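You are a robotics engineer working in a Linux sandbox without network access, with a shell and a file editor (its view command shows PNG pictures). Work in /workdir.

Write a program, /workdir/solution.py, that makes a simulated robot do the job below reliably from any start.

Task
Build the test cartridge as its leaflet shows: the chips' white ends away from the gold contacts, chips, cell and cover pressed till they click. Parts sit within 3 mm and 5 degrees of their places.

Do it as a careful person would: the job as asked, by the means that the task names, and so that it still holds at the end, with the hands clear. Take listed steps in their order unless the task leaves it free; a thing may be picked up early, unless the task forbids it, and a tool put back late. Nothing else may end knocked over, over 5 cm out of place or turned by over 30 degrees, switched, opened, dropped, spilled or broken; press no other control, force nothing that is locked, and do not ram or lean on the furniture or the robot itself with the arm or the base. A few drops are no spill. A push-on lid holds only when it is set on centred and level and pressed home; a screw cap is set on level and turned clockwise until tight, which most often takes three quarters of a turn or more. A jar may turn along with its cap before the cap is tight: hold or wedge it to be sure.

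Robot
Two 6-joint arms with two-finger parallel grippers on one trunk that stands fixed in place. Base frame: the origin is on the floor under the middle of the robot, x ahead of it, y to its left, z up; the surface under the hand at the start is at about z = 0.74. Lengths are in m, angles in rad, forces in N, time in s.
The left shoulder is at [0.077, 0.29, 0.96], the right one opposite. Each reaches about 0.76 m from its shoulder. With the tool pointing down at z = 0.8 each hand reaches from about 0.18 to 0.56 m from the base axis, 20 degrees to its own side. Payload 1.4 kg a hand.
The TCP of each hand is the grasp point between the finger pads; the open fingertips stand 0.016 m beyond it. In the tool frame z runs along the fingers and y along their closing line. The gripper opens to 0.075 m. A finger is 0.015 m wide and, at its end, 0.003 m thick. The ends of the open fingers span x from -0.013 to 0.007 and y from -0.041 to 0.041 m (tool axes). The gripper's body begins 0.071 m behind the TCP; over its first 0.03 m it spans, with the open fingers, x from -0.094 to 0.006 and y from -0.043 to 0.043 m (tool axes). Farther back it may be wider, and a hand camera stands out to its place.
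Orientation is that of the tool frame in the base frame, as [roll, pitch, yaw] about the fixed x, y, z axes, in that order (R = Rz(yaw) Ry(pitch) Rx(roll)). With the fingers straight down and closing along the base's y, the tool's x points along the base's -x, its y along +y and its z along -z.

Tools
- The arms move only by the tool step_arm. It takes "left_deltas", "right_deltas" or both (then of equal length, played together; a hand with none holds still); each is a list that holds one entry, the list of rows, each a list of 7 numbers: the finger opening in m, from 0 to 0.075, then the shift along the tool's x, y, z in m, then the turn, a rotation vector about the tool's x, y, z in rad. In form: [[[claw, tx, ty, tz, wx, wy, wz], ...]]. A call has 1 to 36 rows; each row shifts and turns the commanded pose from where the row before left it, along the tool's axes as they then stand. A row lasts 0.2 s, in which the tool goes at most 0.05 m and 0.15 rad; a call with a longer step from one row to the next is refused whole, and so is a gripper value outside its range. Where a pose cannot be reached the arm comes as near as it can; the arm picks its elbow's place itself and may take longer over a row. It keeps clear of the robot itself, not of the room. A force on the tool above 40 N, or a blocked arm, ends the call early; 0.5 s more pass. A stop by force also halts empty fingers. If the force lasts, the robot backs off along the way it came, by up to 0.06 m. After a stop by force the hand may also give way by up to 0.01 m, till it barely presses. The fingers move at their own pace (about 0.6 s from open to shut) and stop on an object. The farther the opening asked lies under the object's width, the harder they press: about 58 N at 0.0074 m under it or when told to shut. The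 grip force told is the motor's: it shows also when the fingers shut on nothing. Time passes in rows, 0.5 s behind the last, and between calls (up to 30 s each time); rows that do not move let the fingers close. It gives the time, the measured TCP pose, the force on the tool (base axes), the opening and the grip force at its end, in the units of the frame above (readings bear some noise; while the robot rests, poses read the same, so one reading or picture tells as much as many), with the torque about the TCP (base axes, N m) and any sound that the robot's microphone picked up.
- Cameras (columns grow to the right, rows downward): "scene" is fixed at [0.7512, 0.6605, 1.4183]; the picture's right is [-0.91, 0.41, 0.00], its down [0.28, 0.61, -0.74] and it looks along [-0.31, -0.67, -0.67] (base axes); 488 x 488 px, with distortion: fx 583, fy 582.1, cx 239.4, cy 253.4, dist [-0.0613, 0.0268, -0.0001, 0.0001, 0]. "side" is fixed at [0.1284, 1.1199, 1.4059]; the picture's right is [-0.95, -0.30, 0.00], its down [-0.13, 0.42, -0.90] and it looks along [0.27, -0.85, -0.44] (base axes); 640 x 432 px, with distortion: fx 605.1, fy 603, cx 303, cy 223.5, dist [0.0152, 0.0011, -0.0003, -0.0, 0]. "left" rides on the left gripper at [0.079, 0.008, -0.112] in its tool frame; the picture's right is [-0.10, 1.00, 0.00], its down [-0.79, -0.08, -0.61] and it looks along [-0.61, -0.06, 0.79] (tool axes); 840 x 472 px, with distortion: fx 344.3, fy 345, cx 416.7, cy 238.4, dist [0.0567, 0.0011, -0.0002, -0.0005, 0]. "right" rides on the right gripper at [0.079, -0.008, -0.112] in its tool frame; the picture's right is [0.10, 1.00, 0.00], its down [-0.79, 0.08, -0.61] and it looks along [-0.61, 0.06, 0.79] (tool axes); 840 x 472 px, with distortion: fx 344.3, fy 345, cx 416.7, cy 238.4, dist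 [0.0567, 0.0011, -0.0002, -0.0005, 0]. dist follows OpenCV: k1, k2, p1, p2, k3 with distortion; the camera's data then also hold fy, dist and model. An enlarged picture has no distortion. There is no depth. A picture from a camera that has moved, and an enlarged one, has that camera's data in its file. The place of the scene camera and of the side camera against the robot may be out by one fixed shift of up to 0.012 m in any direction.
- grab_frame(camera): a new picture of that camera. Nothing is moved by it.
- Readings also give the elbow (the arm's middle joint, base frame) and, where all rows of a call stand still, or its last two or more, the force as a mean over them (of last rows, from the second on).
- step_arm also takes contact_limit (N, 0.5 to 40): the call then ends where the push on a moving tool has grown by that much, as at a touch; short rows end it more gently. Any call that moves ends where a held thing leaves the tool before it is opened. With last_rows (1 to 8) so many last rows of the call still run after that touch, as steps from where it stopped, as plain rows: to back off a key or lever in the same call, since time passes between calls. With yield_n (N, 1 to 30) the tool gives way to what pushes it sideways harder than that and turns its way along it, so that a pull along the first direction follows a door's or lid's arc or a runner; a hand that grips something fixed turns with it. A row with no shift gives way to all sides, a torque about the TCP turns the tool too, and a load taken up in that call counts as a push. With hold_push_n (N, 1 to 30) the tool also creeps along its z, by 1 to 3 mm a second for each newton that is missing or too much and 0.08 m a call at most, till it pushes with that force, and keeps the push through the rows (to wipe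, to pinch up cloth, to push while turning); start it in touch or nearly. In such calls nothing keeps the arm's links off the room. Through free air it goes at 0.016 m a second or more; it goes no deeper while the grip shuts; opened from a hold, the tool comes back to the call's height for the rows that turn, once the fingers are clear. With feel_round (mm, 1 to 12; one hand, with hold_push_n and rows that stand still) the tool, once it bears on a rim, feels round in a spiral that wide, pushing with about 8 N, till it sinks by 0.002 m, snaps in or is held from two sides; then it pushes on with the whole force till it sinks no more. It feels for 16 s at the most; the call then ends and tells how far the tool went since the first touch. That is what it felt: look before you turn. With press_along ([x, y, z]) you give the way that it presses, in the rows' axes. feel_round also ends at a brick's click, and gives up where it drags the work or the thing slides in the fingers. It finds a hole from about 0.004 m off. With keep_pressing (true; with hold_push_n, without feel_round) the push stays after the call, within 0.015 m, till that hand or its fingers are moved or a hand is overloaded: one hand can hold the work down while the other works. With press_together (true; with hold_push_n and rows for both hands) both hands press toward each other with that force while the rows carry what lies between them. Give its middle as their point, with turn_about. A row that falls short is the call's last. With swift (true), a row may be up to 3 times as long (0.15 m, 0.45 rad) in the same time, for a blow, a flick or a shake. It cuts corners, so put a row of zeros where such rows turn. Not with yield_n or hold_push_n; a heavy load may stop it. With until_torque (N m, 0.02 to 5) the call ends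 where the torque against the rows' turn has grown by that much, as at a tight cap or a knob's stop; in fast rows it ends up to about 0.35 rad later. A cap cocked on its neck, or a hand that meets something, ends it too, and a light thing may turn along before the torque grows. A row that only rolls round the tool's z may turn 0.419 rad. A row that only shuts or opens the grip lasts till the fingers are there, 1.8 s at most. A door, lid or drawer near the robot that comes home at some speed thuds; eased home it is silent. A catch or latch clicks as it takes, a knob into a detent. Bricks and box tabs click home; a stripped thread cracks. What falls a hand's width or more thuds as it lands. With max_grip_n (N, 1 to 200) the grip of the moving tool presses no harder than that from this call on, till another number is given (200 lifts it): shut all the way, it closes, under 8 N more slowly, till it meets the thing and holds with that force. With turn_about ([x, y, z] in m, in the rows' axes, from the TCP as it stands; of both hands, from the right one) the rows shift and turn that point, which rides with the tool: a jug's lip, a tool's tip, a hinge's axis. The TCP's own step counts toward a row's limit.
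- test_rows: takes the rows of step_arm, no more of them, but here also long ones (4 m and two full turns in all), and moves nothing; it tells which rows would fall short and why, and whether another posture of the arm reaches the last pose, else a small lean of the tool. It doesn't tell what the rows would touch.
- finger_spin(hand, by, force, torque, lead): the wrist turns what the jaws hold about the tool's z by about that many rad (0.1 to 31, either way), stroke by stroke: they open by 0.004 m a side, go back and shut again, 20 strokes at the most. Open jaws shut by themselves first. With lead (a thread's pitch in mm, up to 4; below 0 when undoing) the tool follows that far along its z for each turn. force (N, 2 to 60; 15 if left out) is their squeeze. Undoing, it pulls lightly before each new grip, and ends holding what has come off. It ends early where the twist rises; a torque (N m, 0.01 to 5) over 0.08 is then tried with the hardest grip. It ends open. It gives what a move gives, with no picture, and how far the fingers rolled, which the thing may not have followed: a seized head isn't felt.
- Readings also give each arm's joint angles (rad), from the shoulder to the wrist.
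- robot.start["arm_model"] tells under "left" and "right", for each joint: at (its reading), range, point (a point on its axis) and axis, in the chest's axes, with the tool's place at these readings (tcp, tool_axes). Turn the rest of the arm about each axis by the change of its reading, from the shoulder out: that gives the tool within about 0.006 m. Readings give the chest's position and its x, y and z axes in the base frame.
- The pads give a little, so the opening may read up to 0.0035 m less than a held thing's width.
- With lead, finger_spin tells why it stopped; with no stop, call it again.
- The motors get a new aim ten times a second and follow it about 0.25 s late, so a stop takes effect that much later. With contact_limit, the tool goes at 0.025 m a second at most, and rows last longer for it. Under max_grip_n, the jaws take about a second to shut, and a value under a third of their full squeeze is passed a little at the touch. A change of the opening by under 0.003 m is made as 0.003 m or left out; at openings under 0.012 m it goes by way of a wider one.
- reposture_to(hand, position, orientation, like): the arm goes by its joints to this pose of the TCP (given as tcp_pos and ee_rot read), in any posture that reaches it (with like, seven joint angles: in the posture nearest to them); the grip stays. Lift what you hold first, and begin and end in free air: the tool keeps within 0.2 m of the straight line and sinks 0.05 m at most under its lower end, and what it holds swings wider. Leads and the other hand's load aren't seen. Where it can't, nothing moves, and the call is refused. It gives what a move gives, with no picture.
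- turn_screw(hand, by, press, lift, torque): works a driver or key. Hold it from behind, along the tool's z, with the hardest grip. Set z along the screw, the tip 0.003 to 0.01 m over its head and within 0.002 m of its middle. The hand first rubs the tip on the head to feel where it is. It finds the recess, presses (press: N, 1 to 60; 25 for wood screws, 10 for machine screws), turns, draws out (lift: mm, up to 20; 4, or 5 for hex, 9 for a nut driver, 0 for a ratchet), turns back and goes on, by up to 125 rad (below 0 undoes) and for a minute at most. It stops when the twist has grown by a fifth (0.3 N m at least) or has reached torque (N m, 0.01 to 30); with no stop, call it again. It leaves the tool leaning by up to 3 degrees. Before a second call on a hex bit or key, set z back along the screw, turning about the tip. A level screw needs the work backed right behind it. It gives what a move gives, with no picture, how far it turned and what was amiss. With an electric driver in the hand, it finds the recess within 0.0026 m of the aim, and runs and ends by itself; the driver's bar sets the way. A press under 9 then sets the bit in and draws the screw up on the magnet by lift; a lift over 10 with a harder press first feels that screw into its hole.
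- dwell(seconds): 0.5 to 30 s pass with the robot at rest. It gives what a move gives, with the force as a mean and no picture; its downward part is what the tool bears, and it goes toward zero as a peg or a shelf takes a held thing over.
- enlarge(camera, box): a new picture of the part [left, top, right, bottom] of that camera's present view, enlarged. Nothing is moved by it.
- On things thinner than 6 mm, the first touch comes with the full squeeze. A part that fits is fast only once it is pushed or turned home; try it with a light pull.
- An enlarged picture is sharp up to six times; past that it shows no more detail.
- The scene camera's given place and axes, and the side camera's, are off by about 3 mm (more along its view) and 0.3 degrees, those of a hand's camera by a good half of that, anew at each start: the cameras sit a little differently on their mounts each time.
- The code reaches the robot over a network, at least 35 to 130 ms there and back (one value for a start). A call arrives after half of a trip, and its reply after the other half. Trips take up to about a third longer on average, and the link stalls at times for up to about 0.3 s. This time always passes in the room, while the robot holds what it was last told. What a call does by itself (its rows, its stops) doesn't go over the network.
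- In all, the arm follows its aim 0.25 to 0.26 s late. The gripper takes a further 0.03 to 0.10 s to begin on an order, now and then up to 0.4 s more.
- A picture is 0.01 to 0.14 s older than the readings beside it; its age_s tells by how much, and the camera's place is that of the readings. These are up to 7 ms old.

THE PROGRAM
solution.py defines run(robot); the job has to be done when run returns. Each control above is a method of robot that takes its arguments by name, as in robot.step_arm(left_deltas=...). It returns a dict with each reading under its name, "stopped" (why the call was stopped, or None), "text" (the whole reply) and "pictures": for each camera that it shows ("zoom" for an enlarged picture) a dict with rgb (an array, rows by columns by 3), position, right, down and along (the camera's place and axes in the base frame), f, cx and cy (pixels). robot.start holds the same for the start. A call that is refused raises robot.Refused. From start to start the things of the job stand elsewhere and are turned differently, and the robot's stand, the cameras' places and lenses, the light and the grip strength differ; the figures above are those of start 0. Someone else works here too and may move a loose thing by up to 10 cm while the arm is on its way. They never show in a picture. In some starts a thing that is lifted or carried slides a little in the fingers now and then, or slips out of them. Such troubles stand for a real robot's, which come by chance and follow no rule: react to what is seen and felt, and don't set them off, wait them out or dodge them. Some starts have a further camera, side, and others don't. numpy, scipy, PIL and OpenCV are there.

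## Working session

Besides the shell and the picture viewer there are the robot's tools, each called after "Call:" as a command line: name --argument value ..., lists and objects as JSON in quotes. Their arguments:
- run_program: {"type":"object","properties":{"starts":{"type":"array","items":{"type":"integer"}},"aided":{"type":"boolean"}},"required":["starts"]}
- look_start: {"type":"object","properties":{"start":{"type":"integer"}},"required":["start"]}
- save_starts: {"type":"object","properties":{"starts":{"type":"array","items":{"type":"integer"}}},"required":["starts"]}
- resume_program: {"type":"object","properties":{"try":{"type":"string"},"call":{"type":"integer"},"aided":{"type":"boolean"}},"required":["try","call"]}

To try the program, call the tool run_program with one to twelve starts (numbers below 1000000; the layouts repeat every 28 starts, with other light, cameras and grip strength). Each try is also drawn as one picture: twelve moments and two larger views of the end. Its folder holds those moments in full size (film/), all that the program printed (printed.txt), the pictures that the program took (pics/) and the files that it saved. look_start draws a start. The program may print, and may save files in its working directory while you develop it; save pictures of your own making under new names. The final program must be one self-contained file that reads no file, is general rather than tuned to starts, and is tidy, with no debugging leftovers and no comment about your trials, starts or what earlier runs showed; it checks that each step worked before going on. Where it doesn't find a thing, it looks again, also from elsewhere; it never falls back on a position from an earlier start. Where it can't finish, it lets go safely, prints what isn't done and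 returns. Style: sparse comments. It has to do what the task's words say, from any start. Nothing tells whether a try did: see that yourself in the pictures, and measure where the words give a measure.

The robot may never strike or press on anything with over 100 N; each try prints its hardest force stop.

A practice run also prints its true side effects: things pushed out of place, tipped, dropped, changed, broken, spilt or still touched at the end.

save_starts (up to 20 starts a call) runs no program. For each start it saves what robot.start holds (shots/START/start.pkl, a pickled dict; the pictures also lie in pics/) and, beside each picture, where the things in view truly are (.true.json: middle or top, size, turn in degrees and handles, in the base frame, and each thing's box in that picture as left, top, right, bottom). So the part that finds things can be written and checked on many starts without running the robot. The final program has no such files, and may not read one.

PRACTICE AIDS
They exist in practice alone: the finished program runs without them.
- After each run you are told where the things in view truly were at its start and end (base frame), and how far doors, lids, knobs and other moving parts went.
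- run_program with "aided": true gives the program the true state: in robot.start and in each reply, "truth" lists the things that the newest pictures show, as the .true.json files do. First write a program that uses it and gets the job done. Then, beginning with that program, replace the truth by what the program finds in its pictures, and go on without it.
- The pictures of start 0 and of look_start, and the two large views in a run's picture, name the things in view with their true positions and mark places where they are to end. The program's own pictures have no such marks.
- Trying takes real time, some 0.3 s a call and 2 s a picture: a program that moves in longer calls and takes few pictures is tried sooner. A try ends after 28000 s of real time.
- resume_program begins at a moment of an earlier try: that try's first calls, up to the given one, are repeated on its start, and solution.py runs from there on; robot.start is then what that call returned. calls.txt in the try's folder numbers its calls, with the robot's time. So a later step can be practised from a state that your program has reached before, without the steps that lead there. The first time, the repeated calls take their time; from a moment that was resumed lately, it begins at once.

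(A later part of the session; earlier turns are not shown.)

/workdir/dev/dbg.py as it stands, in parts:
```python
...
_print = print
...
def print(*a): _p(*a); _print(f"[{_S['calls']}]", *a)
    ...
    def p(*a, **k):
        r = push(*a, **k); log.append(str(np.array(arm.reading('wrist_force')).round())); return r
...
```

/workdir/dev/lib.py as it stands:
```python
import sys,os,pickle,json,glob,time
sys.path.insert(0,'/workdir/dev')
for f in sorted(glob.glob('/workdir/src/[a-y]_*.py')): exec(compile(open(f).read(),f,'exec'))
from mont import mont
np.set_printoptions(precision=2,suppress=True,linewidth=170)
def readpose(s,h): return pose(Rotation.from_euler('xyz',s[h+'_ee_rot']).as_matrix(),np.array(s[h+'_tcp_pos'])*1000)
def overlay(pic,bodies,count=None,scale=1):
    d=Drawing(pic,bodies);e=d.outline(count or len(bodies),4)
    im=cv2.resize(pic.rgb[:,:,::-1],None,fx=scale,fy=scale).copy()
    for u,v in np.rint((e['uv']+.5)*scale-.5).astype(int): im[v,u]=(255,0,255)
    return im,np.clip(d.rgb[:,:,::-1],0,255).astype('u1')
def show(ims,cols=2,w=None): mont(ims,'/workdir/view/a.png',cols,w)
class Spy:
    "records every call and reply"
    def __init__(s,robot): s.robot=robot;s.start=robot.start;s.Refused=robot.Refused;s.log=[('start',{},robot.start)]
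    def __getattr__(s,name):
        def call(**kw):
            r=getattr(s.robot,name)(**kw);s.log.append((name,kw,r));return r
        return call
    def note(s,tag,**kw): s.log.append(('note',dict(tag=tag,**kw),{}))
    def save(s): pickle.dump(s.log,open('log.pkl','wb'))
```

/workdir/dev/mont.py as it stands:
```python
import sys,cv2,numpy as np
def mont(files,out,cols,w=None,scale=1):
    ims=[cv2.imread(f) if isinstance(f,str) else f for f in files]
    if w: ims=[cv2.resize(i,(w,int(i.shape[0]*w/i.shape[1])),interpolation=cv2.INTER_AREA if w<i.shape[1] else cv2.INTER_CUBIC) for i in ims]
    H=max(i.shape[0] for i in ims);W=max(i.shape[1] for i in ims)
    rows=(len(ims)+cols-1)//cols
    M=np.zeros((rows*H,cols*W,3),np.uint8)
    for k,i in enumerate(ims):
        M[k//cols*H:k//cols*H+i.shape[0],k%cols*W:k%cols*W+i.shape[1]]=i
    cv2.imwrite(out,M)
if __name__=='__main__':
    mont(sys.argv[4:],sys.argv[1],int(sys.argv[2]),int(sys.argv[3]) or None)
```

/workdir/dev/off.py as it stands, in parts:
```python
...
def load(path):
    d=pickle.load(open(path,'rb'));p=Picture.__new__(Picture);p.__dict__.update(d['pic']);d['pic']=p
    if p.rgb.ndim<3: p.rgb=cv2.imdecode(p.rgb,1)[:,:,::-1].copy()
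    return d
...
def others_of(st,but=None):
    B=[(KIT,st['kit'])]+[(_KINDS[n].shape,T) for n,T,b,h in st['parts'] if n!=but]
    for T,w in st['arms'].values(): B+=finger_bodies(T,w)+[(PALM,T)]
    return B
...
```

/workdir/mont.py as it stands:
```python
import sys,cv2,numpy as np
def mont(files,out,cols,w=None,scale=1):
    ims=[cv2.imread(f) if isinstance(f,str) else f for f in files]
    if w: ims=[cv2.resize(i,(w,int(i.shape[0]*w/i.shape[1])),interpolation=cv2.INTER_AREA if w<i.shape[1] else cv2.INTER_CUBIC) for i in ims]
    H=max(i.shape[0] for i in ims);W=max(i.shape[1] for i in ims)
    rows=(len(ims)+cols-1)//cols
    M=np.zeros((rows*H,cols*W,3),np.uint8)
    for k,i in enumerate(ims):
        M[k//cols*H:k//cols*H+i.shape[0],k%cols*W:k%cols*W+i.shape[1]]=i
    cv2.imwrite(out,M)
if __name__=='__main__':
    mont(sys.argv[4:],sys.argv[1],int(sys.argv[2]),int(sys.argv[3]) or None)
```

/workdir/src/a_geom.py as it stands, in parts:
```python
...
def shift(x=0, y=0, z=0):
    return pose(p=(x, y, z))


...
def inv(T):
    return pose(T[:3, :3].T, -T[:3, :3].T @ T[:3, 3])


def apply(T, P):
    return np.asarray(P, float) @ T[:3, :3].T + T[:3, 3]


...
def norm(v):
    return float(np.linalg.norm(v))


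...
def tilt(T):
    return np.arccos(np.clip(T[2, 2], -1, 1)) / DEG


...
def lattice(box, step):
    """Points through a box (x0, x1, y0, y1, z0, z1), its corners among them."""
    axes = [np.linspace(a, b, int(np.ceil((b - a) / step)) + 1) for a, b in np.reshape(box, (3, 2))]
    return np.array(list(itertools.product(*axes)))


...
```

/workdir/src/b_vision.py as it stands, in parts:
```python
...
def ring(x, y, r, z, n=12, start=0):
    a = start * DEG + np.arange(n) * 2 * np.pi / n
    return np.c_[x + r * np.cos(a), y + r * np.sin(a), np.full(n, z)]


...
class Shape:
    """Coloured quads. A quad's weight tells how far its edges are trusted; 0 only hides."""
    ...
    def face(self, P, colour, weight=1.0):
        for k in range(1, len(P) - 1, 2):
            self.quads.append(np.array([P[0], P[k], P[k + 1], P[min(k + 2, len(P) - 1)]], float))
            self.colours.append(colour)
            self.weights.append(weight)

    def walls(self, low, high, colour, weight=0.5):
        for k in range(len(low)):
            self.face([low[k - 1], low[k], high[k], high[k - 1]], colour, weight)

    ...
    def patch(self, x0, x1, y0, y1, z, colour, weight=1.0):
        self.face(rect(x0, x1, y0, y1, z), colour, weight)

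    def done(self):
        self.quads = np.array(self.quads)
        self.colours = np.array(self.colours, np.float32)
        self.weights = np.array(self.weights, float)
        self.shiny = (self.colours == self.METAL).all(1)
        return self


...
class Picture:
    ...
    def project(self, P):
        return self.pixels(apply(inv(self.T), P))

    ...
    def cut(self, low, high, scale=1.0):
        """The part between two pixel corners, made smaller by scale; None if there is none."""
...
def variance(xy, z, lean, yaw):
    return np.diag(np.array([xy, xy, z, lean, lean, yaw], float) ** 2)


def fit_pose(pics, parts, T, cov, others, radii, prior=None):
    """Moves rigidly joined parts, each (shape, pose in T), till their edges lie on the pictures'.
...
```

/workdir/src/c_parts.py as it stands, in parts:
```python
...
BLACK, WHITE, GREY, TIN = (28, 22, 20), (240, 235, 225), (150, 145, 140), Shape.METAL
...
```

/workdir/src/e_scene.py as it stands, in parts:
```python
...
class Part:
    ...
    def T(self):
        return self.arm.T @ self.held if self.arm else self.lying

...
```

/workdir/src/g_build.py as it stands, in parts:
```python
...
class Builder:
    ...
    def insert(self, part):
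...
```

View /workdir/view/a.png

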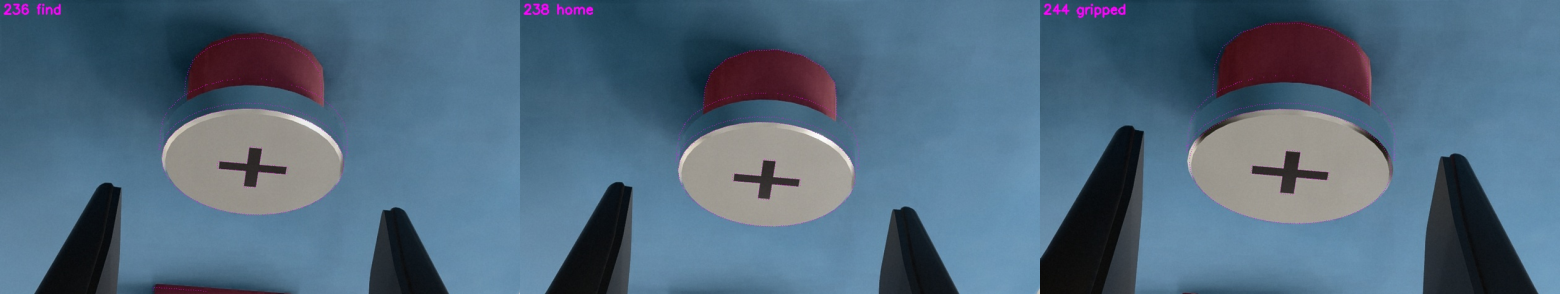

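```bash
cd /workdir && python - <<'E'
import json,glob
for f in glob.glob('shots/0/pics/*scene*.true.json')+glob.glob('shots/0/*scene*.true.json'):
    d=json.load(open(f))
    for t in (d if isinstance(d,list) else d.get('things',d)):
        if 'cell' in str(t): print(t)
E
cat > /tmp/c1.py <<'E'
import sys; sys.path.insert(0,'/workdir/dev')
from off import *
import glob
n=0
for r in sorted(glob.glob('/workdir/runs/02[23]_*')):
    L=[]
    for f in sorted(glob.glob(r+'/d*_find.pkl')):
        d=pickle.load(open(f,'rb'))
        if d['name']=='coin cell':
            h=[p for p in d['state']['parts'] if p[0]=='coin cell']
            L.append(f[-12:-9]+('h' if h and h[0][3] else ''))
    _print(r[-11:],*L)
E
python /tmp/c1.py; cat src/b_vision.py
```

```text
{'name': 'coin cell', 'centre': [0.48, -0.175, 0.763], 'size': [0.024, 0.024, 0.005], 'yaw': -90.0, 'tilt': 0, 'foot_top_z': [0.761, 0.766], 'box': [174, 189, 187, 198]}
# ---------------------------------------------------------------- polygon models

def ring(x, y, r, z, n=12, start=0):
    a = start * DEG + np.arange(n) * 2 * np.pi / n
    return np.c_[x + r * np.cos(a), y + r * np.sin(a), np.full(n, z)]


def rect(x0, x1, y0, y1, z):
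    (x0, x1), (y0, y1) = sorted((x0, x1)), sorted((y0, y1))
    return np.array([[x0, y0, z], [x1, y0, z], [x1, y1, z], [x0, y1, z]], float)


class Shape:
    """Coloured quads. A quad's weight tells how far its edges are trusted; 0 only hides."""

    METAL = (150, 145, 135)  # mirrors its surroundings, so it may look lighter or darker than them

    def __init__(self):
        self.quads, self.colours, self.weights = [], [], []

    def face(self, P, colour, weight=1.0):
        for k in range(1, len(P) - 1, 2):
            self.quads.append(np.array([P[0], P[k], P[k + 1], P[min(k + 2, len(P) - 1)]], float))
            self.colours.append(colour)
            self.weights.append(weight)

    def walls(self, low, high, colour, weight=0.5):
        for k in range(len(low)):
            self.face([low[k - 1], low[k], high[k], high[k - 1]], colour, weight)

    def loft(self, low, high, colour, weight=0.5):
        self.walls(low, high, colour, weight)
        self.face(high, colour, weight)
        self.face(low[::-1], colour, weight)

    def box(self, x0, x1, y0, y1, z0, z1, colour, weight=0.5):
        self.loft(rect(x0, x1, y0, y1, z0), rect(x0, x1, y0, y1, z1), colour, weight)

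    def patch(self, x0, x1, y0, y1, z, colour, weight=1.0):
        self.face(rect(x0, x1, y0, y1, z), colour, weight)

    def done(self):
        self.quads = np.array(self.quads)
        self.colours = np.array(self.colours, np.float32)
        self.weights = np.array(self.weights, float)
        self.shiny = (self.colours == self.METAL).all(1)
        return self


# ---------------------------------------------------------------- pictures and model fitting

class Picture:
    """A picture without distortion, and its camera's pose T."""

    def __init__(self, rgb, fx, fy, cx, cy, T):
        self.rgb, self.fx, self.fy, self.cx, self.cy, self.T = rgb, fx, fy, cx, cy, T
        self.h, self.w = rgb.shape[:2]
        self.camera, self.anchored = None, False

    @classmethod
    def of(cls, p):
        fx, fy, rgb = p["f"], p.get("fy", p["f"]), np.ascontiguousarray(p["rgb"])
        if p.get("dist") is not None:
            K = np.array([[fx, 0, p["cx"]], [0, fy, p["cy"]], [0, 0, 1]])
            crop = 1 + max(0, p["dist"][0]) * 0.8 * (p["cx"] ** 2 + p["cy"] ** 2) / fx ** 2
            fx, fy = fx * crop, fy * crop
            maps = cv2.initUndistortRectifyMap(K, np.array(p["dist"], float), None,
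                                               K * [crop, crop, 1], rgb.shape[1::-1], cv2.CV_32F)
            rgb = cv2.remap(rgb, *maps, cv2.INTER_CUBIC, borderMode=cv2.BORDER_REPLICATE)
        U, _, V = np.linalg.svd(np.array([p["right"], p["down"], p["along"]], float).T)
        return cls(rgb, fx, fy, p["cx"], p["cy"], pose(U @ V, np.array(p["position"]) * 1000))

    def pixels(self, C):
        z = np.maximum(C[..., 2], 1e-3)
        return np.stack([self.cx + self.fx * C[..., 0] / z, self.cy + self.fy * C[..., 1] / z], -1)

    def project(self, P):
        return self.pixels(apply(inv(self.T), P))

    def shows(self, P, border=0):
        uv = self.project(P)
        return ((uv >= border) & (uv <= [self.w - 1 - border, self.h - 1 - border])).all(-1)

    def rays(self, uv):
        uv = np.asarray(uv, float)
        d = np.stack([(uv[..., 0] - self.cx) / self.fx, (uv[..., 1] - self.cy) / self.fy,
                      np.ones(uv.shape[:-1])], -1)
        return d @ self.T[:3, :3].T

    def on_level(self, uv, z):
        d = self.rays(uv)
        return self.T[:3, 3] + d * ((z - self.T[2, 3]) / np.minimum(d[..., 2], -1e-3))[..., None]

    def cut(self, low, high, scale=1.0):
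        """The part between two pixel corners, made smaller by scale; None if there is none."""
        u0, v0 = np.clip(low, 0, [self.w, self.h]).astype(int)
        u1, v1 = np.clip(high, 0, [self.w, self.h]).astype(int)
        w, h = int((u1 - u0) * scale), int((v1 - v0) * scale)
        if min(w, h) < 12:
            return None
        su, sv = w / (u1 - u0), h / (v1 - v0)
        rgb = cv2.resize(self.rgb[v0:v1, u0:u1], (w, h), interpolation=cv2.INTER_AREA)
        return Picture(rgb, self.fx * su, self.fy * sv, (self.cx - u0 + 0.5) * su - 0.5,
                       (self.cy - v0 + 0.5) * sv - 0.5, self.T)


def spread(counts):
    """For counts [2, 3]: owners [0, 0, 1, 1, 1] and ranks [0, 1, 0, 1, 2]."""
    owner = np.repeat(np.arange(len(counts)), counts)
    return owner, np.arange(len(owner)) - (np.cumsum(counts) - counts)[owner]


class Drawing:
    """What a picture's camera should see of bodies, each a (shape, pose)."""

    BACKDROP = (175, 170, 160)

    def __init__(self, pic, bodies):
        self.pic = pic
        view = inv(pic.T)
        Q = np.concatenate([apply(view @ T, s.quads) for s, T in bodies])
        body, _ = spread(np.array([len(s.quads) for s, _ in bodies]))
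        n = np.cross(Q[:, 2] - Q[:, 0], Q[:, 3] - Q[:, 1])
        n /= np.linalg.norm(n, axis=1, keepdims=True) + 1e-12
        far = (n * Q[:, 0]).sum(1)
        uv = pic.pixels(Q)
        behind = (Q[..., 2] < 5).any(1)
        inside = ((uv.max(1) > 0) & (uv.min(1) < [pic.w, pic.h])).all(1)
        keep = (far < -1e-6) & (Q[..., 2] > 5).any(1) & (inside | behind)
        self.Q, self.body = Q[keep], body[keep]
        self.weight = np.concatenate([s.weights for s, _ in bodies])[keep]
        self.shiny = np.append(np.concatenate([s.shiny for s, _ in bodies])[keep], False)
        light = np.where(self.shiny[:-1], 0.8, 0.66 + 0.34 * np.clip(n[keep] @ pic.T[2, :3], -0.3, 1))
        colours = np.concatenate([s.colours for s, _ in bodies])[keep] * light[:, None]
        self.colours = np.vstack([colours, self.BACKDROP]).astype(np.float32)
        top = np.where(behind, 0, np.ceil(uv[..., 1].min(1)))[keep]
        bottom = np.where(behind, pic.h, np.floor(uv[..., 1].max(1)))[keep]
        self.ids, self.nearness = self.fill(n[keep] / far[keep, None], top, bottom)
        self.rgb = self.colours[self.ids]

    def fill(self, planes, top, bottom):
        pic = self.pic
        top = np.clip(top, 0, pic.h).astype(int)
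        bottom = np.clip(bottom, -1, pic.h - 1).astype(int)
        quad, v = spread(np.maximum(bottom - top + 1, 0))
        v = v + top[quad]
        y = (v - pic.cy) / pic.fy
        sides = np.cross(self.Q, np.roll(self.Q, -1, 1))[quad]
        a, b = sides[..., 0], sides[..., 1] * y[:, None] + sides[..., 2]
        x = -b / np.where(np.abs(a) < 1e-12, 1e-12, a) * pic.fx + pic.cx
        real = np.abs(sides).sum(-1) > 1e-9
        left = np.ceil(np.where(real & (a <= -1e-12), x, 0).max(1).clip(0, pic.w)).astype(int)
        right = np.where(real & (a > -1e-12), x, pic.w).min(1).clip(-1, pic.w - 1)
        row, u = spread(np.maximum(np.floor(right).astype(int) - left + 1, 0))
        plane = planes[quad]
        start = plane[:, 0] * (left - pic.cx) / pic.fx + plane[:, 1] * y + plane[:, 2]
        near = start[row] + (plane[:, 0] / pic.fx)[row] * u
        at = (v * pic.w + left)[row] + u
        nearest = np.zeros(pic.h * pic.w)
        np.maximum.at(nearest, at, near)
        won = near >= nearest[at]
        ids = np.full(pic.h * pic.w, -1)
        ids[at[won]] = quad[row[won]]
        return ids.reshape(pic.h, pic.w), nearest.reshape(pic.h, pic.w)

    def shows(self, count):
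        """Where the first count bodies are seen."""
        return np.append(self.body < count, False)[self.ids]

    def hands(self, border):
        """One over the depth of the hands at and round each pixel; 0 away from them."""
        near = np.where(np.append(self.weight == 0, False)[self.ids], self.nearness, 0)
        return cv2.dilate(near.astype("f4"), np.ones((2 * border + 1,) * 2))

    def outline(self, count, step):
        """Points along the visible edges of the first count bodies."""
        pic = self.pic
        quads = np.flatnonzero((self.body < count) & (self.weight > 0.01))
        quad, corner = np.repeat(quads, 4), np.tile(np.arange(4), len(quads))
        A, B = self.Q[quad, corner], self.Q[quad, (corner + 1) % 4]
        t0, t1 = np.zeros(len(A)), np.ones(len(A))
        for wall in ([pic.fx, 0, pic.cx - 4], [-pic.fx, 0, pic.w - 5 - pic.cx],
                     [0, pic.fy, pic.cy - 4], [0, -pic.fy, pic.h - 5 - pic.cy]):
            a, b = A @ wall, B @ wall
            t = a / np.where(np.abs(a - b) < 1e-9, 1e-9, a - b)
            t0 = np.where(a < 0, np.where(b < 0, 2, np.maximum(t0, t)), t0)
            t1 = np.where(b < 0, np.minimum(t1, t), t1)
        A, B = A + (B - A) * t0[:, None], A + (B - A) * t1[:, None]
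        along = pic.pixels(B) - pic.pixels(A)
        length = np.where(t1 > t0, np.linalg.norm(along, axis=1), 0)
        counts = np.where(length > 1.5, np.ceil(np.minimum(length / step, 60)), 0).astype(int)
        edge, k = spread(counts)
        s = (k + 0.5) / counts[edge]
        s = s * A[edge, 2] / (s * A[edge, 2] + (1 - s) * B[edge, 2])
        C = A[edge] + (B - A)[edge] * s[:, None]
        normal = along[edge][:, ::-1] * [-1, 1] / length[edge, None]
        uv = pic.pixels(C)
        inner, outer = (self.ids[tuple(np.rint(uv + d * normal).astype(int).T[::-1])]
                        for d in (-0.9, 0.9))
        contrast = np.abs(self.colours[inner] - self.colours[outer]).max(1)
        ok = (inner == quad[edge]) & (contrast > 12)
        either_way = (self.shiny[inner] | self.shiny[outer]) & (self.colours[outer].max(1) > 40) \
            & (self.colours[inner].max(1) > 40)
        weight = self.weight[quad[edge]] * np.minimum(1, 0.3 + length[edge] / step) / (1 + either_way)
        return dict(C=C[ok], uv=uv[ok], normal=normal[ok], either_way=either_way[ok], weight=weight[ok])


def profiles(image, uv, normal, reach):
    """The change of colour across edges, from -reach to reach pixels off them."""
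    at = (uv[:, None] + normal[:, None] * np.arange(-reach - 1, reach + 2)[:, None]).astype("f4")
    line = cv2.remap(image, at[..., 0], at[..., 1], cv2.INTER_LINEAR,
                     borderMode=cv2.BORDER_REPLICATE)
    return line[:, 2:] - line[:, :-2]


def match_edges(pic, moving, others, reach, step=9):
    """For points on the moving bodies' edges: how like the picture is at each offset."""
    drawing = Drawing(pic, moving + others)
    e = drawing.outline(len(moving), step)
    ok = drawing.hands(4)[tuple(np.rint(e["uv"]).astype(int).T[::-1])] * e["C"][:, 2] < 1
    e = {k: v[ok] for k, v in e.items()}
    if ok.sum() < 4:
        return None
    window = np.exp(-0.5 * (np.arange(-4, 5) / 2.2) ** 2).astype("f4")
    model = profiles(cv2.GaussianBlur(drawing.rgb, (0, 0), 1.1), e["uv"], e["normal"], 4)
    seen = profiles(cv2.GaussianBlur(pic.rgb.astype("f4"), (0, 0), 0.8), e["uv"], e["normal"],
                    reach + 4)
    slide = np.lib.stride_tricks.sliding_window_view
    strength = np.einsum("nkc,k->n", model ** 2, window)[:, None] + 1e-3
    common = np.einsum("ndck,nkc->nd", slide(seen, 9, 1), model * window[:, None])
    energy = slide((seen ** 2).sum(2), 9, 1) @ window
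    common[e["either_way"]] = np.abs(common[e["either_way"]])
    e["like"] = common / np.sqrt(strength * (energy + 0.03 * strength + 150))
    e["P"] = apply(pic.T, e["C"])
    (x, y, z), (nu, nv) = e["C"].T, e["normal"].T * [[pic.fx], [pic.fy]]
    e["pull"] = np.c_[nu / z, nv / z, -(nu * x + nv * y) / z ** 2] @ pic.T[:3, :3].T
    return e


def best_offsets(like, guess, width):
    """The best match near each guessed offset, between pixels, and how good it is."""
    reach = like.shape[1] // 2
    near = np.exp(-0.5 * ((np.arange(-reach, reach + 1) - guess[:, None]) / width) ** 2)
    peak = np.zeros(like.shape, bool)
    peak[:, 1:-1] = (like[:, 1:-1] >= like[:, :-2]) & (like[:, 1:-1] > like[:, 2:])
    merit = np.where(peak, np.maximum(like, 0) ** 2 * near, 0)
    rows, k = np.arange(len(like)), merit.argmax(1).clip(1, 2 * reach - 1)
    a, b, c = like[rows, k - 1], like[rows, k], like[rows, k + 1]
    offset = k - reach + (0.5 * (a - c) / np.minimum(a - 2 * b + c, -1e-6)).clip(-0.6, 0.6)
    return offset, np.where(merit[rows, k] > 1e-4, b, 0)


class Fit:
    """A pose T found in pictures. score: the share of its edges that are there."""

    def __init__(self, T, score=0.0, points=0, cov=None):
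        self.T, self.score, self.points = T, score, points
        self.cov = np.eye(6) * 1e4 if cov is None else cov

    def sure(self, score=0.5, points=25):
        return self.score >= score and self.points >= points


def variance(xy, z, lean, yaw):
    return np.diag(np.array([xy, xy, z, lean, lean, yaw], float) ** 2)


def fit_pose(pics, parts, T, cov, others, radii, prior=None):
    """Moves rigidly joined parts, each (shape, pose in T), till their edges lie on the pictures'.

    cov is the spread of the pose about prior (T if left out), radii the search width per round.
    """
    prior = T if prior is None else prior
    stiffness, rng = np.linalg.inv(cov), np.random.default_rng(0)
    reach, fit = 12, Fit(T)
    for radius in radii:
        moving = [(s, T @ at) for s, at in parts]
        corners = np.concatenate([apply(at, s.quads.reshape(-1, 3)) for s, at in moving])
        found = []
        for pic in pics:
            C = apply(inv(pic.T), corners)
            size = pic.fx / max(60, norm(T[:3, 3] - pic.T[:3, 3]))
            scale = min(1, (reach - 1) / (radius * size))
            uv, border = pic.pixels(C), (reach + 6) / scale
            if C[:, 2].min() < 5:
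                uv = np.array([[0, 0], [pic.w, pic.h]])
            part = pic.cut(uv.min(0) - border, uv.max(0) + border, scale)
            e = part and match_edges(part, moving, others, reach)
            if e:
                found.append(e)
        if not found:
            fit = Fit(T)
            continue
        P, pull, like, weight = (np.concatenate([e[k] for e in found])
                                 for k in ("P", "pull", "like", "weight"))
        J = np.c_[pull, np.cross(P - T[:3, 3], pull) * DEG]
        to_prior = gap(T, prior)
        d = coarse_step(J, like, weight, stiffness, to_prior, radius, rng)
        for width in (2.0, 1.5, 1.0, 1.0):
            offset, good = best_offsets(like, J @ d, width * 1.5)
            w = weight * (good.clip(0.4, 1) - 0.4) / 0.6 / (1 + ((offset - J @ d) / width) ** 2) ** 2
            trust = 3 * min(1, 150 / max(w.sum(), 1))
            H = trust * (J.T * w) @ J + stiffness
            d = np.linalg.solve(H, trust * (J.T * w) @ offset + stiffness @ to_prior)
        T = nudged(T, d)
        hit = (good.clip(0.4, 0.8) - 0.4) / 0.4 * np.exp(-0.5 * ((offset - J @ d) / 1.5) ** 2)
        fit = Fit(T, (hit * weight).sum() / weight.sum(), int((hit > 0.5).sum()), np.linalg.inv(H))
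    return fit


def coarse_step(J, like, weight, stiffness, to_prior, radius, rng):
    """Searches at random for the nudge that puts most edges on a match."""
    pick = rng.permutation(len(J))[:400]
    J, like, weight = J[pick], np.maximum(like[pick], 0) ** 2, weight[pick] / weight[pick].sum()
    reach, rows = like.shape[1] // 2, np.arange(len(J))
    widest = min(reach, 1.5 * radius * np.median(np.linalg.norm(J[:, :3], axis=1)))
    cov = np.linalg.inv(stiffness + (J.T * weight) @ J / (0.35 * widest) ** 2)
    root = np.linalg.cholesky(cov)
    seeds = np.zeros((1, 6))
    for size, blur in ((1, 1.6), (0.45, 1.1), (0.2, 0.7), (0.1, 0.5)):
        table = np.pad(cv2.GaussianBlur(like, (9, 1), blur), ((0, 0), (1, 1)))
        tries = seeds[rng.integers(len(seeds), size=500)] + size * rng.normal(size=(500, 6)) @ root.T
        tries = np.vstack([seeds, tries])
        k = np.rint(tries @ J.T).clip(-reach - 1, reach + 1).astype(int) + reach + 1
        off = tries - to_prior
        merit = table[rows, k] @ weight - 0.002 * ((off @ stiffness) * off).sum(1)
        seeds = tries[np.argsort(-merit)[:12]]
    return seeds[0]

Traceback (most recent call last):
  File "/tmp/c1.py", line 12, in <module>
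    _print(r[-11:],*L)
    ^^^^^^
NameError: name '_print' is not defined. Did you mean: 'print'?
```

```bash
cd /workdir && cat dev/lib.py; sed -i 's/_print(/sys.stdout.write("\\n"); print(/' /tmp/c1.py; cd /tmp && python /tmp/c1.py 2>&1 | cut -c1-400; cat /workdir/src/d_arm.py
```

```text
import sys,os,pickle,json,glob,time
sys.path.insert(0,'/workdir/dev')
for f in sorted(glob.glob('/workdir/src/[a-y]_*.py')): exec(compile(open(f).read(),f,'exec'))
from mont import mont
np.set_printoptions(precision=2,suppress=True,linewidth=170)
def readpose(s,h): return pose(Rotation.from_euler('xyz',s[h+'_ee_rot']).as_matrix(),np.array(s[h+'_tcp_pos'])*1000)
def overlay(pic,bodies,count=None,scale=1):
    d=Drawing(pic,bodies);e=d.outline(count or len(bodies),4)
    im=cv2.resize(pic.rgb[:,:,::-1],None,fx=scale,fy=scale).copy()
    for u,v in np.rint((e['uv']+.5)*scale-.5).astype(int): im[v,u]=(255,0,255)
    return im,np.clip(d.rgb[:,:,::-1],0,255).astype('u1')
def show(ims,cols=2,w=None): mont(ims,'/workdir/view/a.png',cols,w)
class Spy:
    "records every call and reply"
    def __init__(s,robot): s.robot=robot;s.start=robot.start;s.Refused=robot.Refused;s.log=[('start',{},robot.start)]
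    def __getattr__(s,name):
        def call(**kw):
            r=getattr(s.robot,name)(**kw);s.log.append((name,kw,r));return r
        return call
    def note(s,tag,**kw): s.log.append(('note',dict(tag=tag,**kw),{}))
    def save(s): pickle.dump(s.log,open('log.pkl','wb'))

[0] /022_start1

[0] 022_start11 202 203

[0] /022_start2

[0] /022_start3

[0] /022_start4 253 258 259 261 263 265 267 269 274 277 278 280 282 284 289 292 293 295 297 299 301 307 310 312 314 316 318 323 326 328 330 332 337 340 342 344 346 348

[0] /022_start6

[0] /023_start0 011 241 243 245 247 254 256 258 260 267 269 271 273 280 282 284 286 288 290 297 299 301 303 310 311 316 325 334 346 354 363 372 383

[0] /023_start1 011 234 236 238 240 242 249 251 253 255 257 264 266 268 270 272 279 281 283 285 292 294 296 298 300 307 309 311 313 315 317 324 326 328 330

[0] /023_start3 011 266 267 272 275 277 279 281 288 289 294 297 299 301 303 310 311 316 319 321 323 330 331

[0] /023_start4 011 343 345 347 349 351 358 360 362 364 366 371 373 375 377 379 381 384h 387h 389h 391h 393h 395h 397h 399h 401h 403h 405h 407h 409h 411h 418 427 436 448 456 465 474 485 497 506 518 526 538 549 561 570 582 590 602 613 625 634 646 654 666 677

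[0] /023_start5 011 268 270 272 274 276 278 285 287 289 291 293 297h 300h 302h 304h 306h 309h 311h 313h 315h 317h 319h 321h 323h 326h 328h 330h 332h 340 349 358 366 367 374 383 395 409 420 428 438 447 459 473 486 491 492 497 505 514 526 540 553 563 572 584 598 611

[0] /023_start7 011
# ---------------------------------------------------------------- the robot

class Link:
    """The robot's controls and its latest readings."""

    def __init__(self, robot):
        self.robot, self.readings, self.clicks = robot, dict(robot.start), 0

    def call(self, control, **arguments):
        reply = getattr(self.robot, control)(**arguments)
        self.readings.update(reply)
        self.clicks += bool(re.search("heard:.*(snap|click)", reply["text"]))
        return reply


class Camera:
    def __init__(self, link, name):
        self.link, self.name = link, name
        self.lens = link.robot.start["pictures"][name]
        self.first = Picture.of(self.lens)

    def shoot(self, T, focus=None):
        """A picture from pose T: all of the view, or enlarged round the points in focus."""
        if focus is None:
            shot = self.link.call("grab_frame", camera=self.name)["pictures"][self.name]
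        else:
            C = apply(inv(T), focus)
            xy = (C[:, :2] / np.maximum(C[:, 2:], 20)).clip(-1.5, 1.5)
            if self.lens.get("dist") is not None:
                xy *= 1 + self.lens["dist"][0] * (xy ** 2).sum(1, keepdims=True)
            uv = xy * self.lens["f"] + [self.lens["cx"], self.lens["cy"]]
            size = np.array([self.first.w, self.first.h])
            half = size / 2 * np.clip((np.ptp(uv, axis=0) / size).max(), 1 / 6, 0.99)
            middle = ((uv.min(0) + uv.max(0)) / 2).clip(half, size - half)
            box = np.r_[middle - half, middle + half].round(1).tolist()
            shot = self.link.call("enlarge", camera=self.name, box=box)["pictures"]["zoom"]
        pic = Picture.of(shot)
        pic.T, pic.camera = T, self.name
        return pic


class ArmError:
    """A Gaussian process over the arm's postures for how far the tool is from its reading."""

    PLAY = 0.12

    def __init__(self, hand):
        self.hand, self.sightings = hand, []

    def features(self, T):
        q = joints_for(self.hand, T)
        if np.isnan(q).any():
            q = joints_for(self.hand, shift(*(0.1 * ([60, 300 * HANDS[self.hand], 960] - T[:3, 3]))) @ T)
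        q = np.nan_to_num(q)
        _, points, axes = forward(self.hand, q)
        J = np.c_[np.cross(axes, T[:3, 3] - points) * DEG, axes].T
        lever = np.linalg.norm(T[:2, 3] - points[:, :2], axis=1) / 400
        tool = np.kron(np.diag([2.0, 2.0]), T[:3, :3])
        frame = np.diag([8, 8, 4, 0.3, 0.3, 0.6])
        frame[:2, 5] = np.array([-T[1, 3], T[0, 3] - 500]) * 0.6 * DEG
        return q, J, np.c_[0.7 * J, 0.7 * (J * lever)[:, 1:4], tool, frame]

    @staticmethod
    def kernel(a, b):
        near = np.exp(-0.5 * ((a[0] - b[0]) ** 2).sum() / 0.7 ** 2)
        return a[2] @ b[2].T + near * 0.25 ** 2 * a[1] @ b[1].T

    def learn(self, read, true, cov):
        f = self.features(read)
        noise = cov + self.PLAY ** 2 * f[1] @ f[1].T + variance(0.2, 0.2, 0.05, 0.05)
        kept = [s for s in self.sightings if norm(s[0][0] - f[0]) > 0.08
                or np.trace(s[2]) < 0.5 * np.trace(noise)]
        self.sightings = kept[-29:] + [(f, gap(read, true), noise)]
        self.inverse = np.linalg.inv(np.block([
            [self.kernel(a[0], b[0]) + a[2] * (a is b) for b in self.sightings] for a in self.sightings]))

    def at(self, T):
        """The error to expect at the reading T, and its covariance."""
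        f = self.features(T)
        cov = self.kernel(f, f) + self.PLAY ** 2 * f[1] @ f[1].T
        if not self.sightings:
            return np.zeros(6), cov
        K = np.hstack([self.kernel(f, s[0]) for s in self.sightings])
        gain = K @ self.inverse
        return gain @ np.concatenate([s[1] for s in self.sightings]), cov - gain @ K.T


class Arm:
    """T is where the tool truly is, as far as known; aim is the pose last commanded."""

    def __init__(self, link, hand):
        self.link, self.hand = link, hand
        self.camera, self.error = Camera(link, hand), ArmError(hand)
        self.aim = self.T = self.read()
        self.claw = self.width()
        self.mount = inv(self.T) @ self.camera.first.T
        self.drift = np.zeros(6)  # the error to expect over the kit

    def reading(self, name):
        return self.link.readings[f"{self.hand}_{name}"]

    def read(self):
        R = Rotation.from_euler("xyz", self.reading("ee_rot")).as_matrix()
        return pose(R, np.array(self.reading("tcp_pos")) * 1000)

    def width(self):
        return self.reading("gripper_width") * 1000

    def lift_force(self):
        return self.reading("wrist_force")[2]

    def shoot(self, focus=None):
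        """A picture from the hand's camera, taken anew if the arm was still creeping."""
        before = self.read()
        for _ in range(4):
            pic = self.camera.shoot(self.T @ self.mount, focus)
            if norm(gap(before, self.read())) < 0.6:
                break
            self.link.call("dwell", seconds=0.6)
            self.T, before = nudged(self.T, gap(before, self.read())), self.read()
        return pic

    def calibrate(self):
        """Finds how the camera sits on the hand from the fingertips in its picture."""
        pic = self.camera.shoot(self.mount, lattice((-8, 8, -48, 48, -20, 20), 100))
        fit = fit_pose([pic], finger_bodies(np.eye(4), self.width(), 1), np.eye(4),
                       variance(1.6, 1.6, 0.1, 0.1), [], (5, 2, 1, 0.5))
        if fit.sure():
            self.mount = inv(fit.T) @ self.mount

    def ease(self, T):
        read = turn(*-self.drift[3:]) @ T
        read[..., :3, 3] = T[..., :3, 3] - self.drift[:3]
        return ease(self.hand, read)

    def inward(self):
        """The level direction from the tool to the shoulder."""
        way = np.r_[[60, 300 * HANDS[self.hand]] - self.T[:2, 3], 0]
        return way / norm(way)

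    def doubt(self):
        return self.error.at(self.read())[1]

    def seen_at(self, T, cov):
        self.error.learn(self.read(), T, cov)
        self.T = T
        self.drift = self.error.at(tool_pose((500, 100 * HANDS[self.hand], 800), 0, 20))[0]

    def reading_for(self, T):
        return nudged(T, -self.error.at(nudged(T, -self.error.at(T)[0]))[0])

    def follow(self, path, claw=None, **options):
        """Moves through true poses, one a row."""
        self.claw = self.claw if claw is None else claw
        first, last = gap(self.T, self.aim), gap(path[-1], self.reading_for(path[-1]))
        aims = [nudged(T, first + (last - first) * (k + 1) / len(path)) for k, T in enumerate(path)]
        return self.command(aims, **options)

    def settle(self, aim, back):
        """Comes to an aim from the same side each time, so that the joints' play repeats."""
        aside = np.cross(self.inward(), [0, 0, 4]) + [0, 0, 3]
        start = shift(*back) @ aim
        rise = [shift(*back) @ self.aim] if gap(self.aim, start)[:3] @ back > 0 else []
        return self.command(rise + [shift(*aside) @ start, start, start, aim])

    def push(self, d, steps=1, **options):
        return self.command([shift(*np.multiply(d, (k + 1) / steps)) @ self.aim for k in range(steps)],
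                            **options)

    def command(self, aims, **options):
        rows, before = [], self.read()
        play = gap(before, self.T) - self.error.at(before)[0]
        for target in aims:
            for T in between(self.aim, target, 48, 8.3):
                d = inv(self.aim) @ T
                step = np.r_[(d[:3, 3] / 1000).round(4), rotvec(d).round(3)]
                rows.append([round(float(np.clip(self.claw, 0, 75)) / 1000, 4), *step.tolist()])
                self.aim = self.aim @ pose(rot(step[3:]), step[:3] * 1000)
        for k in range(0, len(rows), 36):
            reply = self.link.call("step_arm", **{f"{self.hand}_deltas": [rows[k:k + 36]]}, **options)
            if reply["stopped"]:
                self.aim = self.read()
                break
        play *= np.exp(-(norm(gap(before, self.read())[:3]) / 25) ** 2)
        self.T = nudged(self.read(), self.error.at(self.read())[0] + play)
        return reply

    def go(self, T, claw=None, step=25, **options):
        return self.follow(between(self.T, T, step, 7), claw, **options)

    def grip(self, claw, **options):
        self.claw = claw
        return self.command([self.aim], **options)
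```

```bash
cd /tmp && cat > /tmp/c2.py <<'E'
import sys; sys.path.insert(0,'/workdir/dev')
from off import *
ims=[]
for r,c in (('023_start1',242),('023_start3',281),('023_start4',391),('023_start5',330)):
    d=load(f'/workdir/runs/{r}/d{c}_find.pkl'); pic=d['pic']; T=d['result'][0]
    uv=pic.project(apply(T,lattice((-15,15,-15,15,-2,6),100)))
    p=pic.cut(uv.min(0),uv.max(0),1)
    s=760/p.w
    im=cv2.resize(p.rgb[:,:,::-1],None,fx=s,fy=s,interpolation=cv2.INTER_CUBIC)
    for r_,z,col in ((11.85,4.65,(255,0,255)),(12.28,4.2,(0,255,0)),(12.28,.45,(0,255,255))):
        for u,v in (p.project(apply(T,ring(0,0,r_,z,90)))+.5)*s-.5: cv2.circle(im,(int(round(u)),int(round(v))),1,col,-1)
    ims.append(im); sys.stdout.write(f"{r} {c} dist {norm(T[:3,3]-pic.T[:3,3]):.1f} px/mm {pic.fx/norm(T[:3,3]-pic.T[:3,3]):.1f}\n")
show(ims,2,760)
E
rm -f /workdir/view/a.png; python /tmp/c2.py
```

```text
023_start1 242 dist 153.8 px/mm 13.5
023_start3 281 dist 151.1 px/mm 12.2
023_start4 391 dist 146.7 px/mm 8.2
023_start5 330 dist 148.7 px/mm 9.0
```

View /workdir/view/a.png

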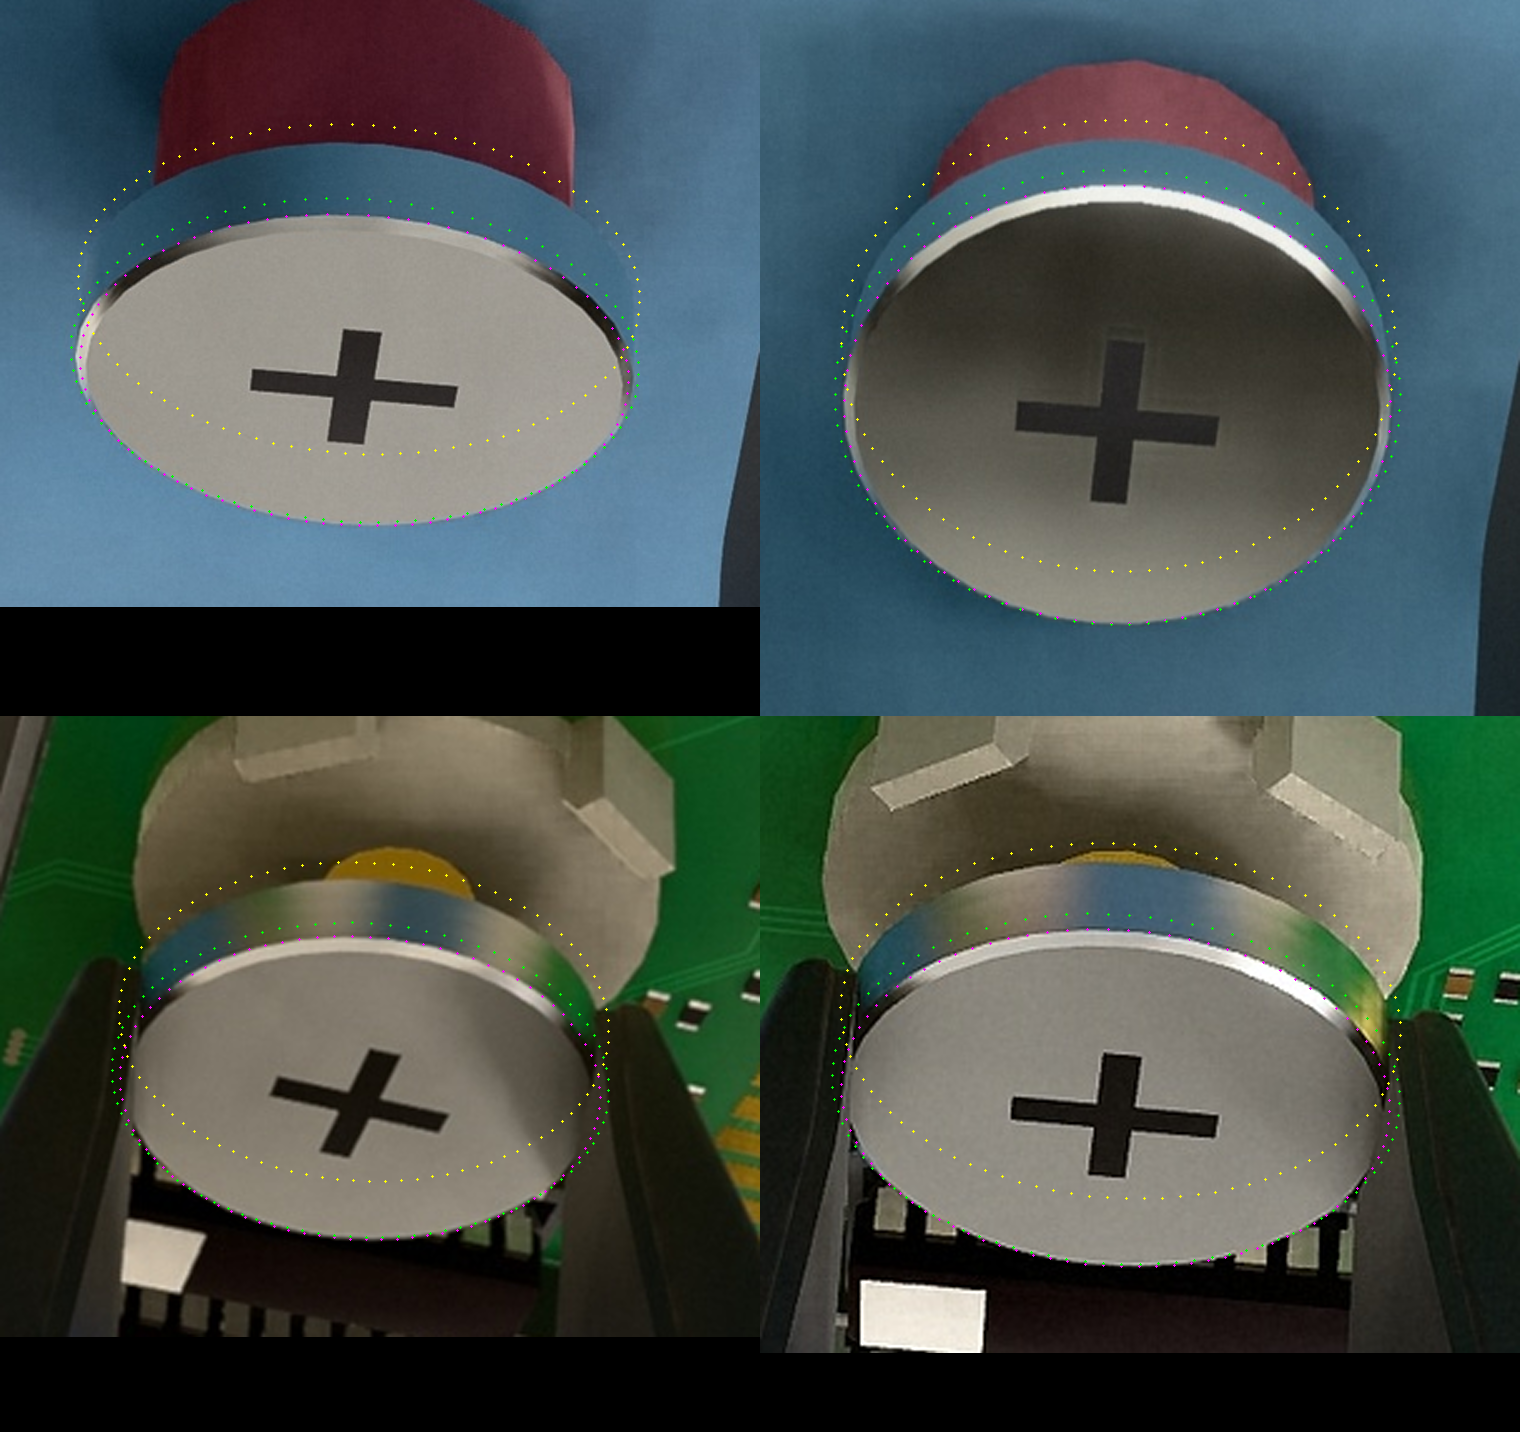

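```bash
cd /tmp && nproc && cat > /tmp/c3.py <<'E'
import sys; sys.path.insert(0,'/workdir/dev')
from off import *
from scipy.optimize import minimize
out=sys.stdout.write
def shape(z0,zp,L,W,r=12.25,z1=4.5):
    s=Shape(); a,b=ring(0,0,r,z0,32),ring(0,0,r,z1,32)
    s.walls(a,b,TIN,.5); s.face(b,(205,200,190)); s.face(a[::-1],(205,200,190))
    s.patch(-L,L,-W,W,zp,(55,48,45)); s.patch(-W,W,-L,L,zp+.01,(55,48,45)); return s.done()
D=[]
for r,cs in (('023_start1',(234,238,242,257,300)),('023_start3',(275,281,303)),('023_start4',(345,351,384,391,411)),('023_start5',(268,278,297,311,330)),('023_start0',(241,247,260)),('022_start4',(258,265,284))):
    for c in cs:
        d=load(f'/workdir/runs/{r}/d{c}_find.pkl'); T=d['result'][0].copy(); e=d['pic'].T[:3,3]
        if r[2]=='3': T[:3,3]=e+(T[:3,3]-e)*1.034
        d['T0']=T; d['id']=f'{r[-10:]} {c}'; D.append(d)
def fitall(p,first=False):
    sh=shape(*p); R=[]
    for d in D:
        f=fit_pose([d['pic']],[(sh,np.eye(4))],d['T0'],variance(3,3,4,4),others_of(d['state'],'coin cell'),(3,1.5,.8,.5) if first else (.5,.5))
        if first: d['T0']=f.T
        R.append(f)
    return R
p=[.5,5.05,4.7,.87]
R=fitall(p,True)
for it in range(2):
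  for k,st in enumerate((.12,.12,.06,.03)):
    vals=[]
    for j in (-2,-1,0,1,2):
        q=list(p); q[k]+=j*st; vals.append(np.mean([f.score for f in fitall(q)]))
    c=np.polyfit([-2,-1,0,1,2],vals,2); j=np.clip(-c[1]/2/c[0],-2,2) if c[0]<0 else np.argmax(vals)-2
    p[k]+=j*st; out(f'{k} {np.round(vals,3)} {np.round(p,2)}\n')
  R=fitall(p,True)
for d,f in zip(D,R):
    st=d['state']; h=[q for q in st['parts'] if q[0]=='coin cell'][0][3]
    out(f"{d['id']} {f.score:.2f} {f.points} kit {(inv(st['kit'])@f.T)[:3,3]} tilt {tilt(f.T):.1f} " + (f"tool {(inv(st['arms'][h][0])@f.T@shift(z=2.5))[:3,3]} w {st['arms'][h][1]:.1f}" if h else '')+'\n')
E
python /tmp/c3.py
```

```text
2Traceback (most recent call last):
  File "/tmp/c3.py", line 12, in <module>
    d=load(f'/workdir/runs/{r}/d{c}_find.pkl'); T=d['result'][0].copy(); e=d['pic'].T[:3,3]
                                                  ~^^^^^^^^^^
KeyError: 'result'
```

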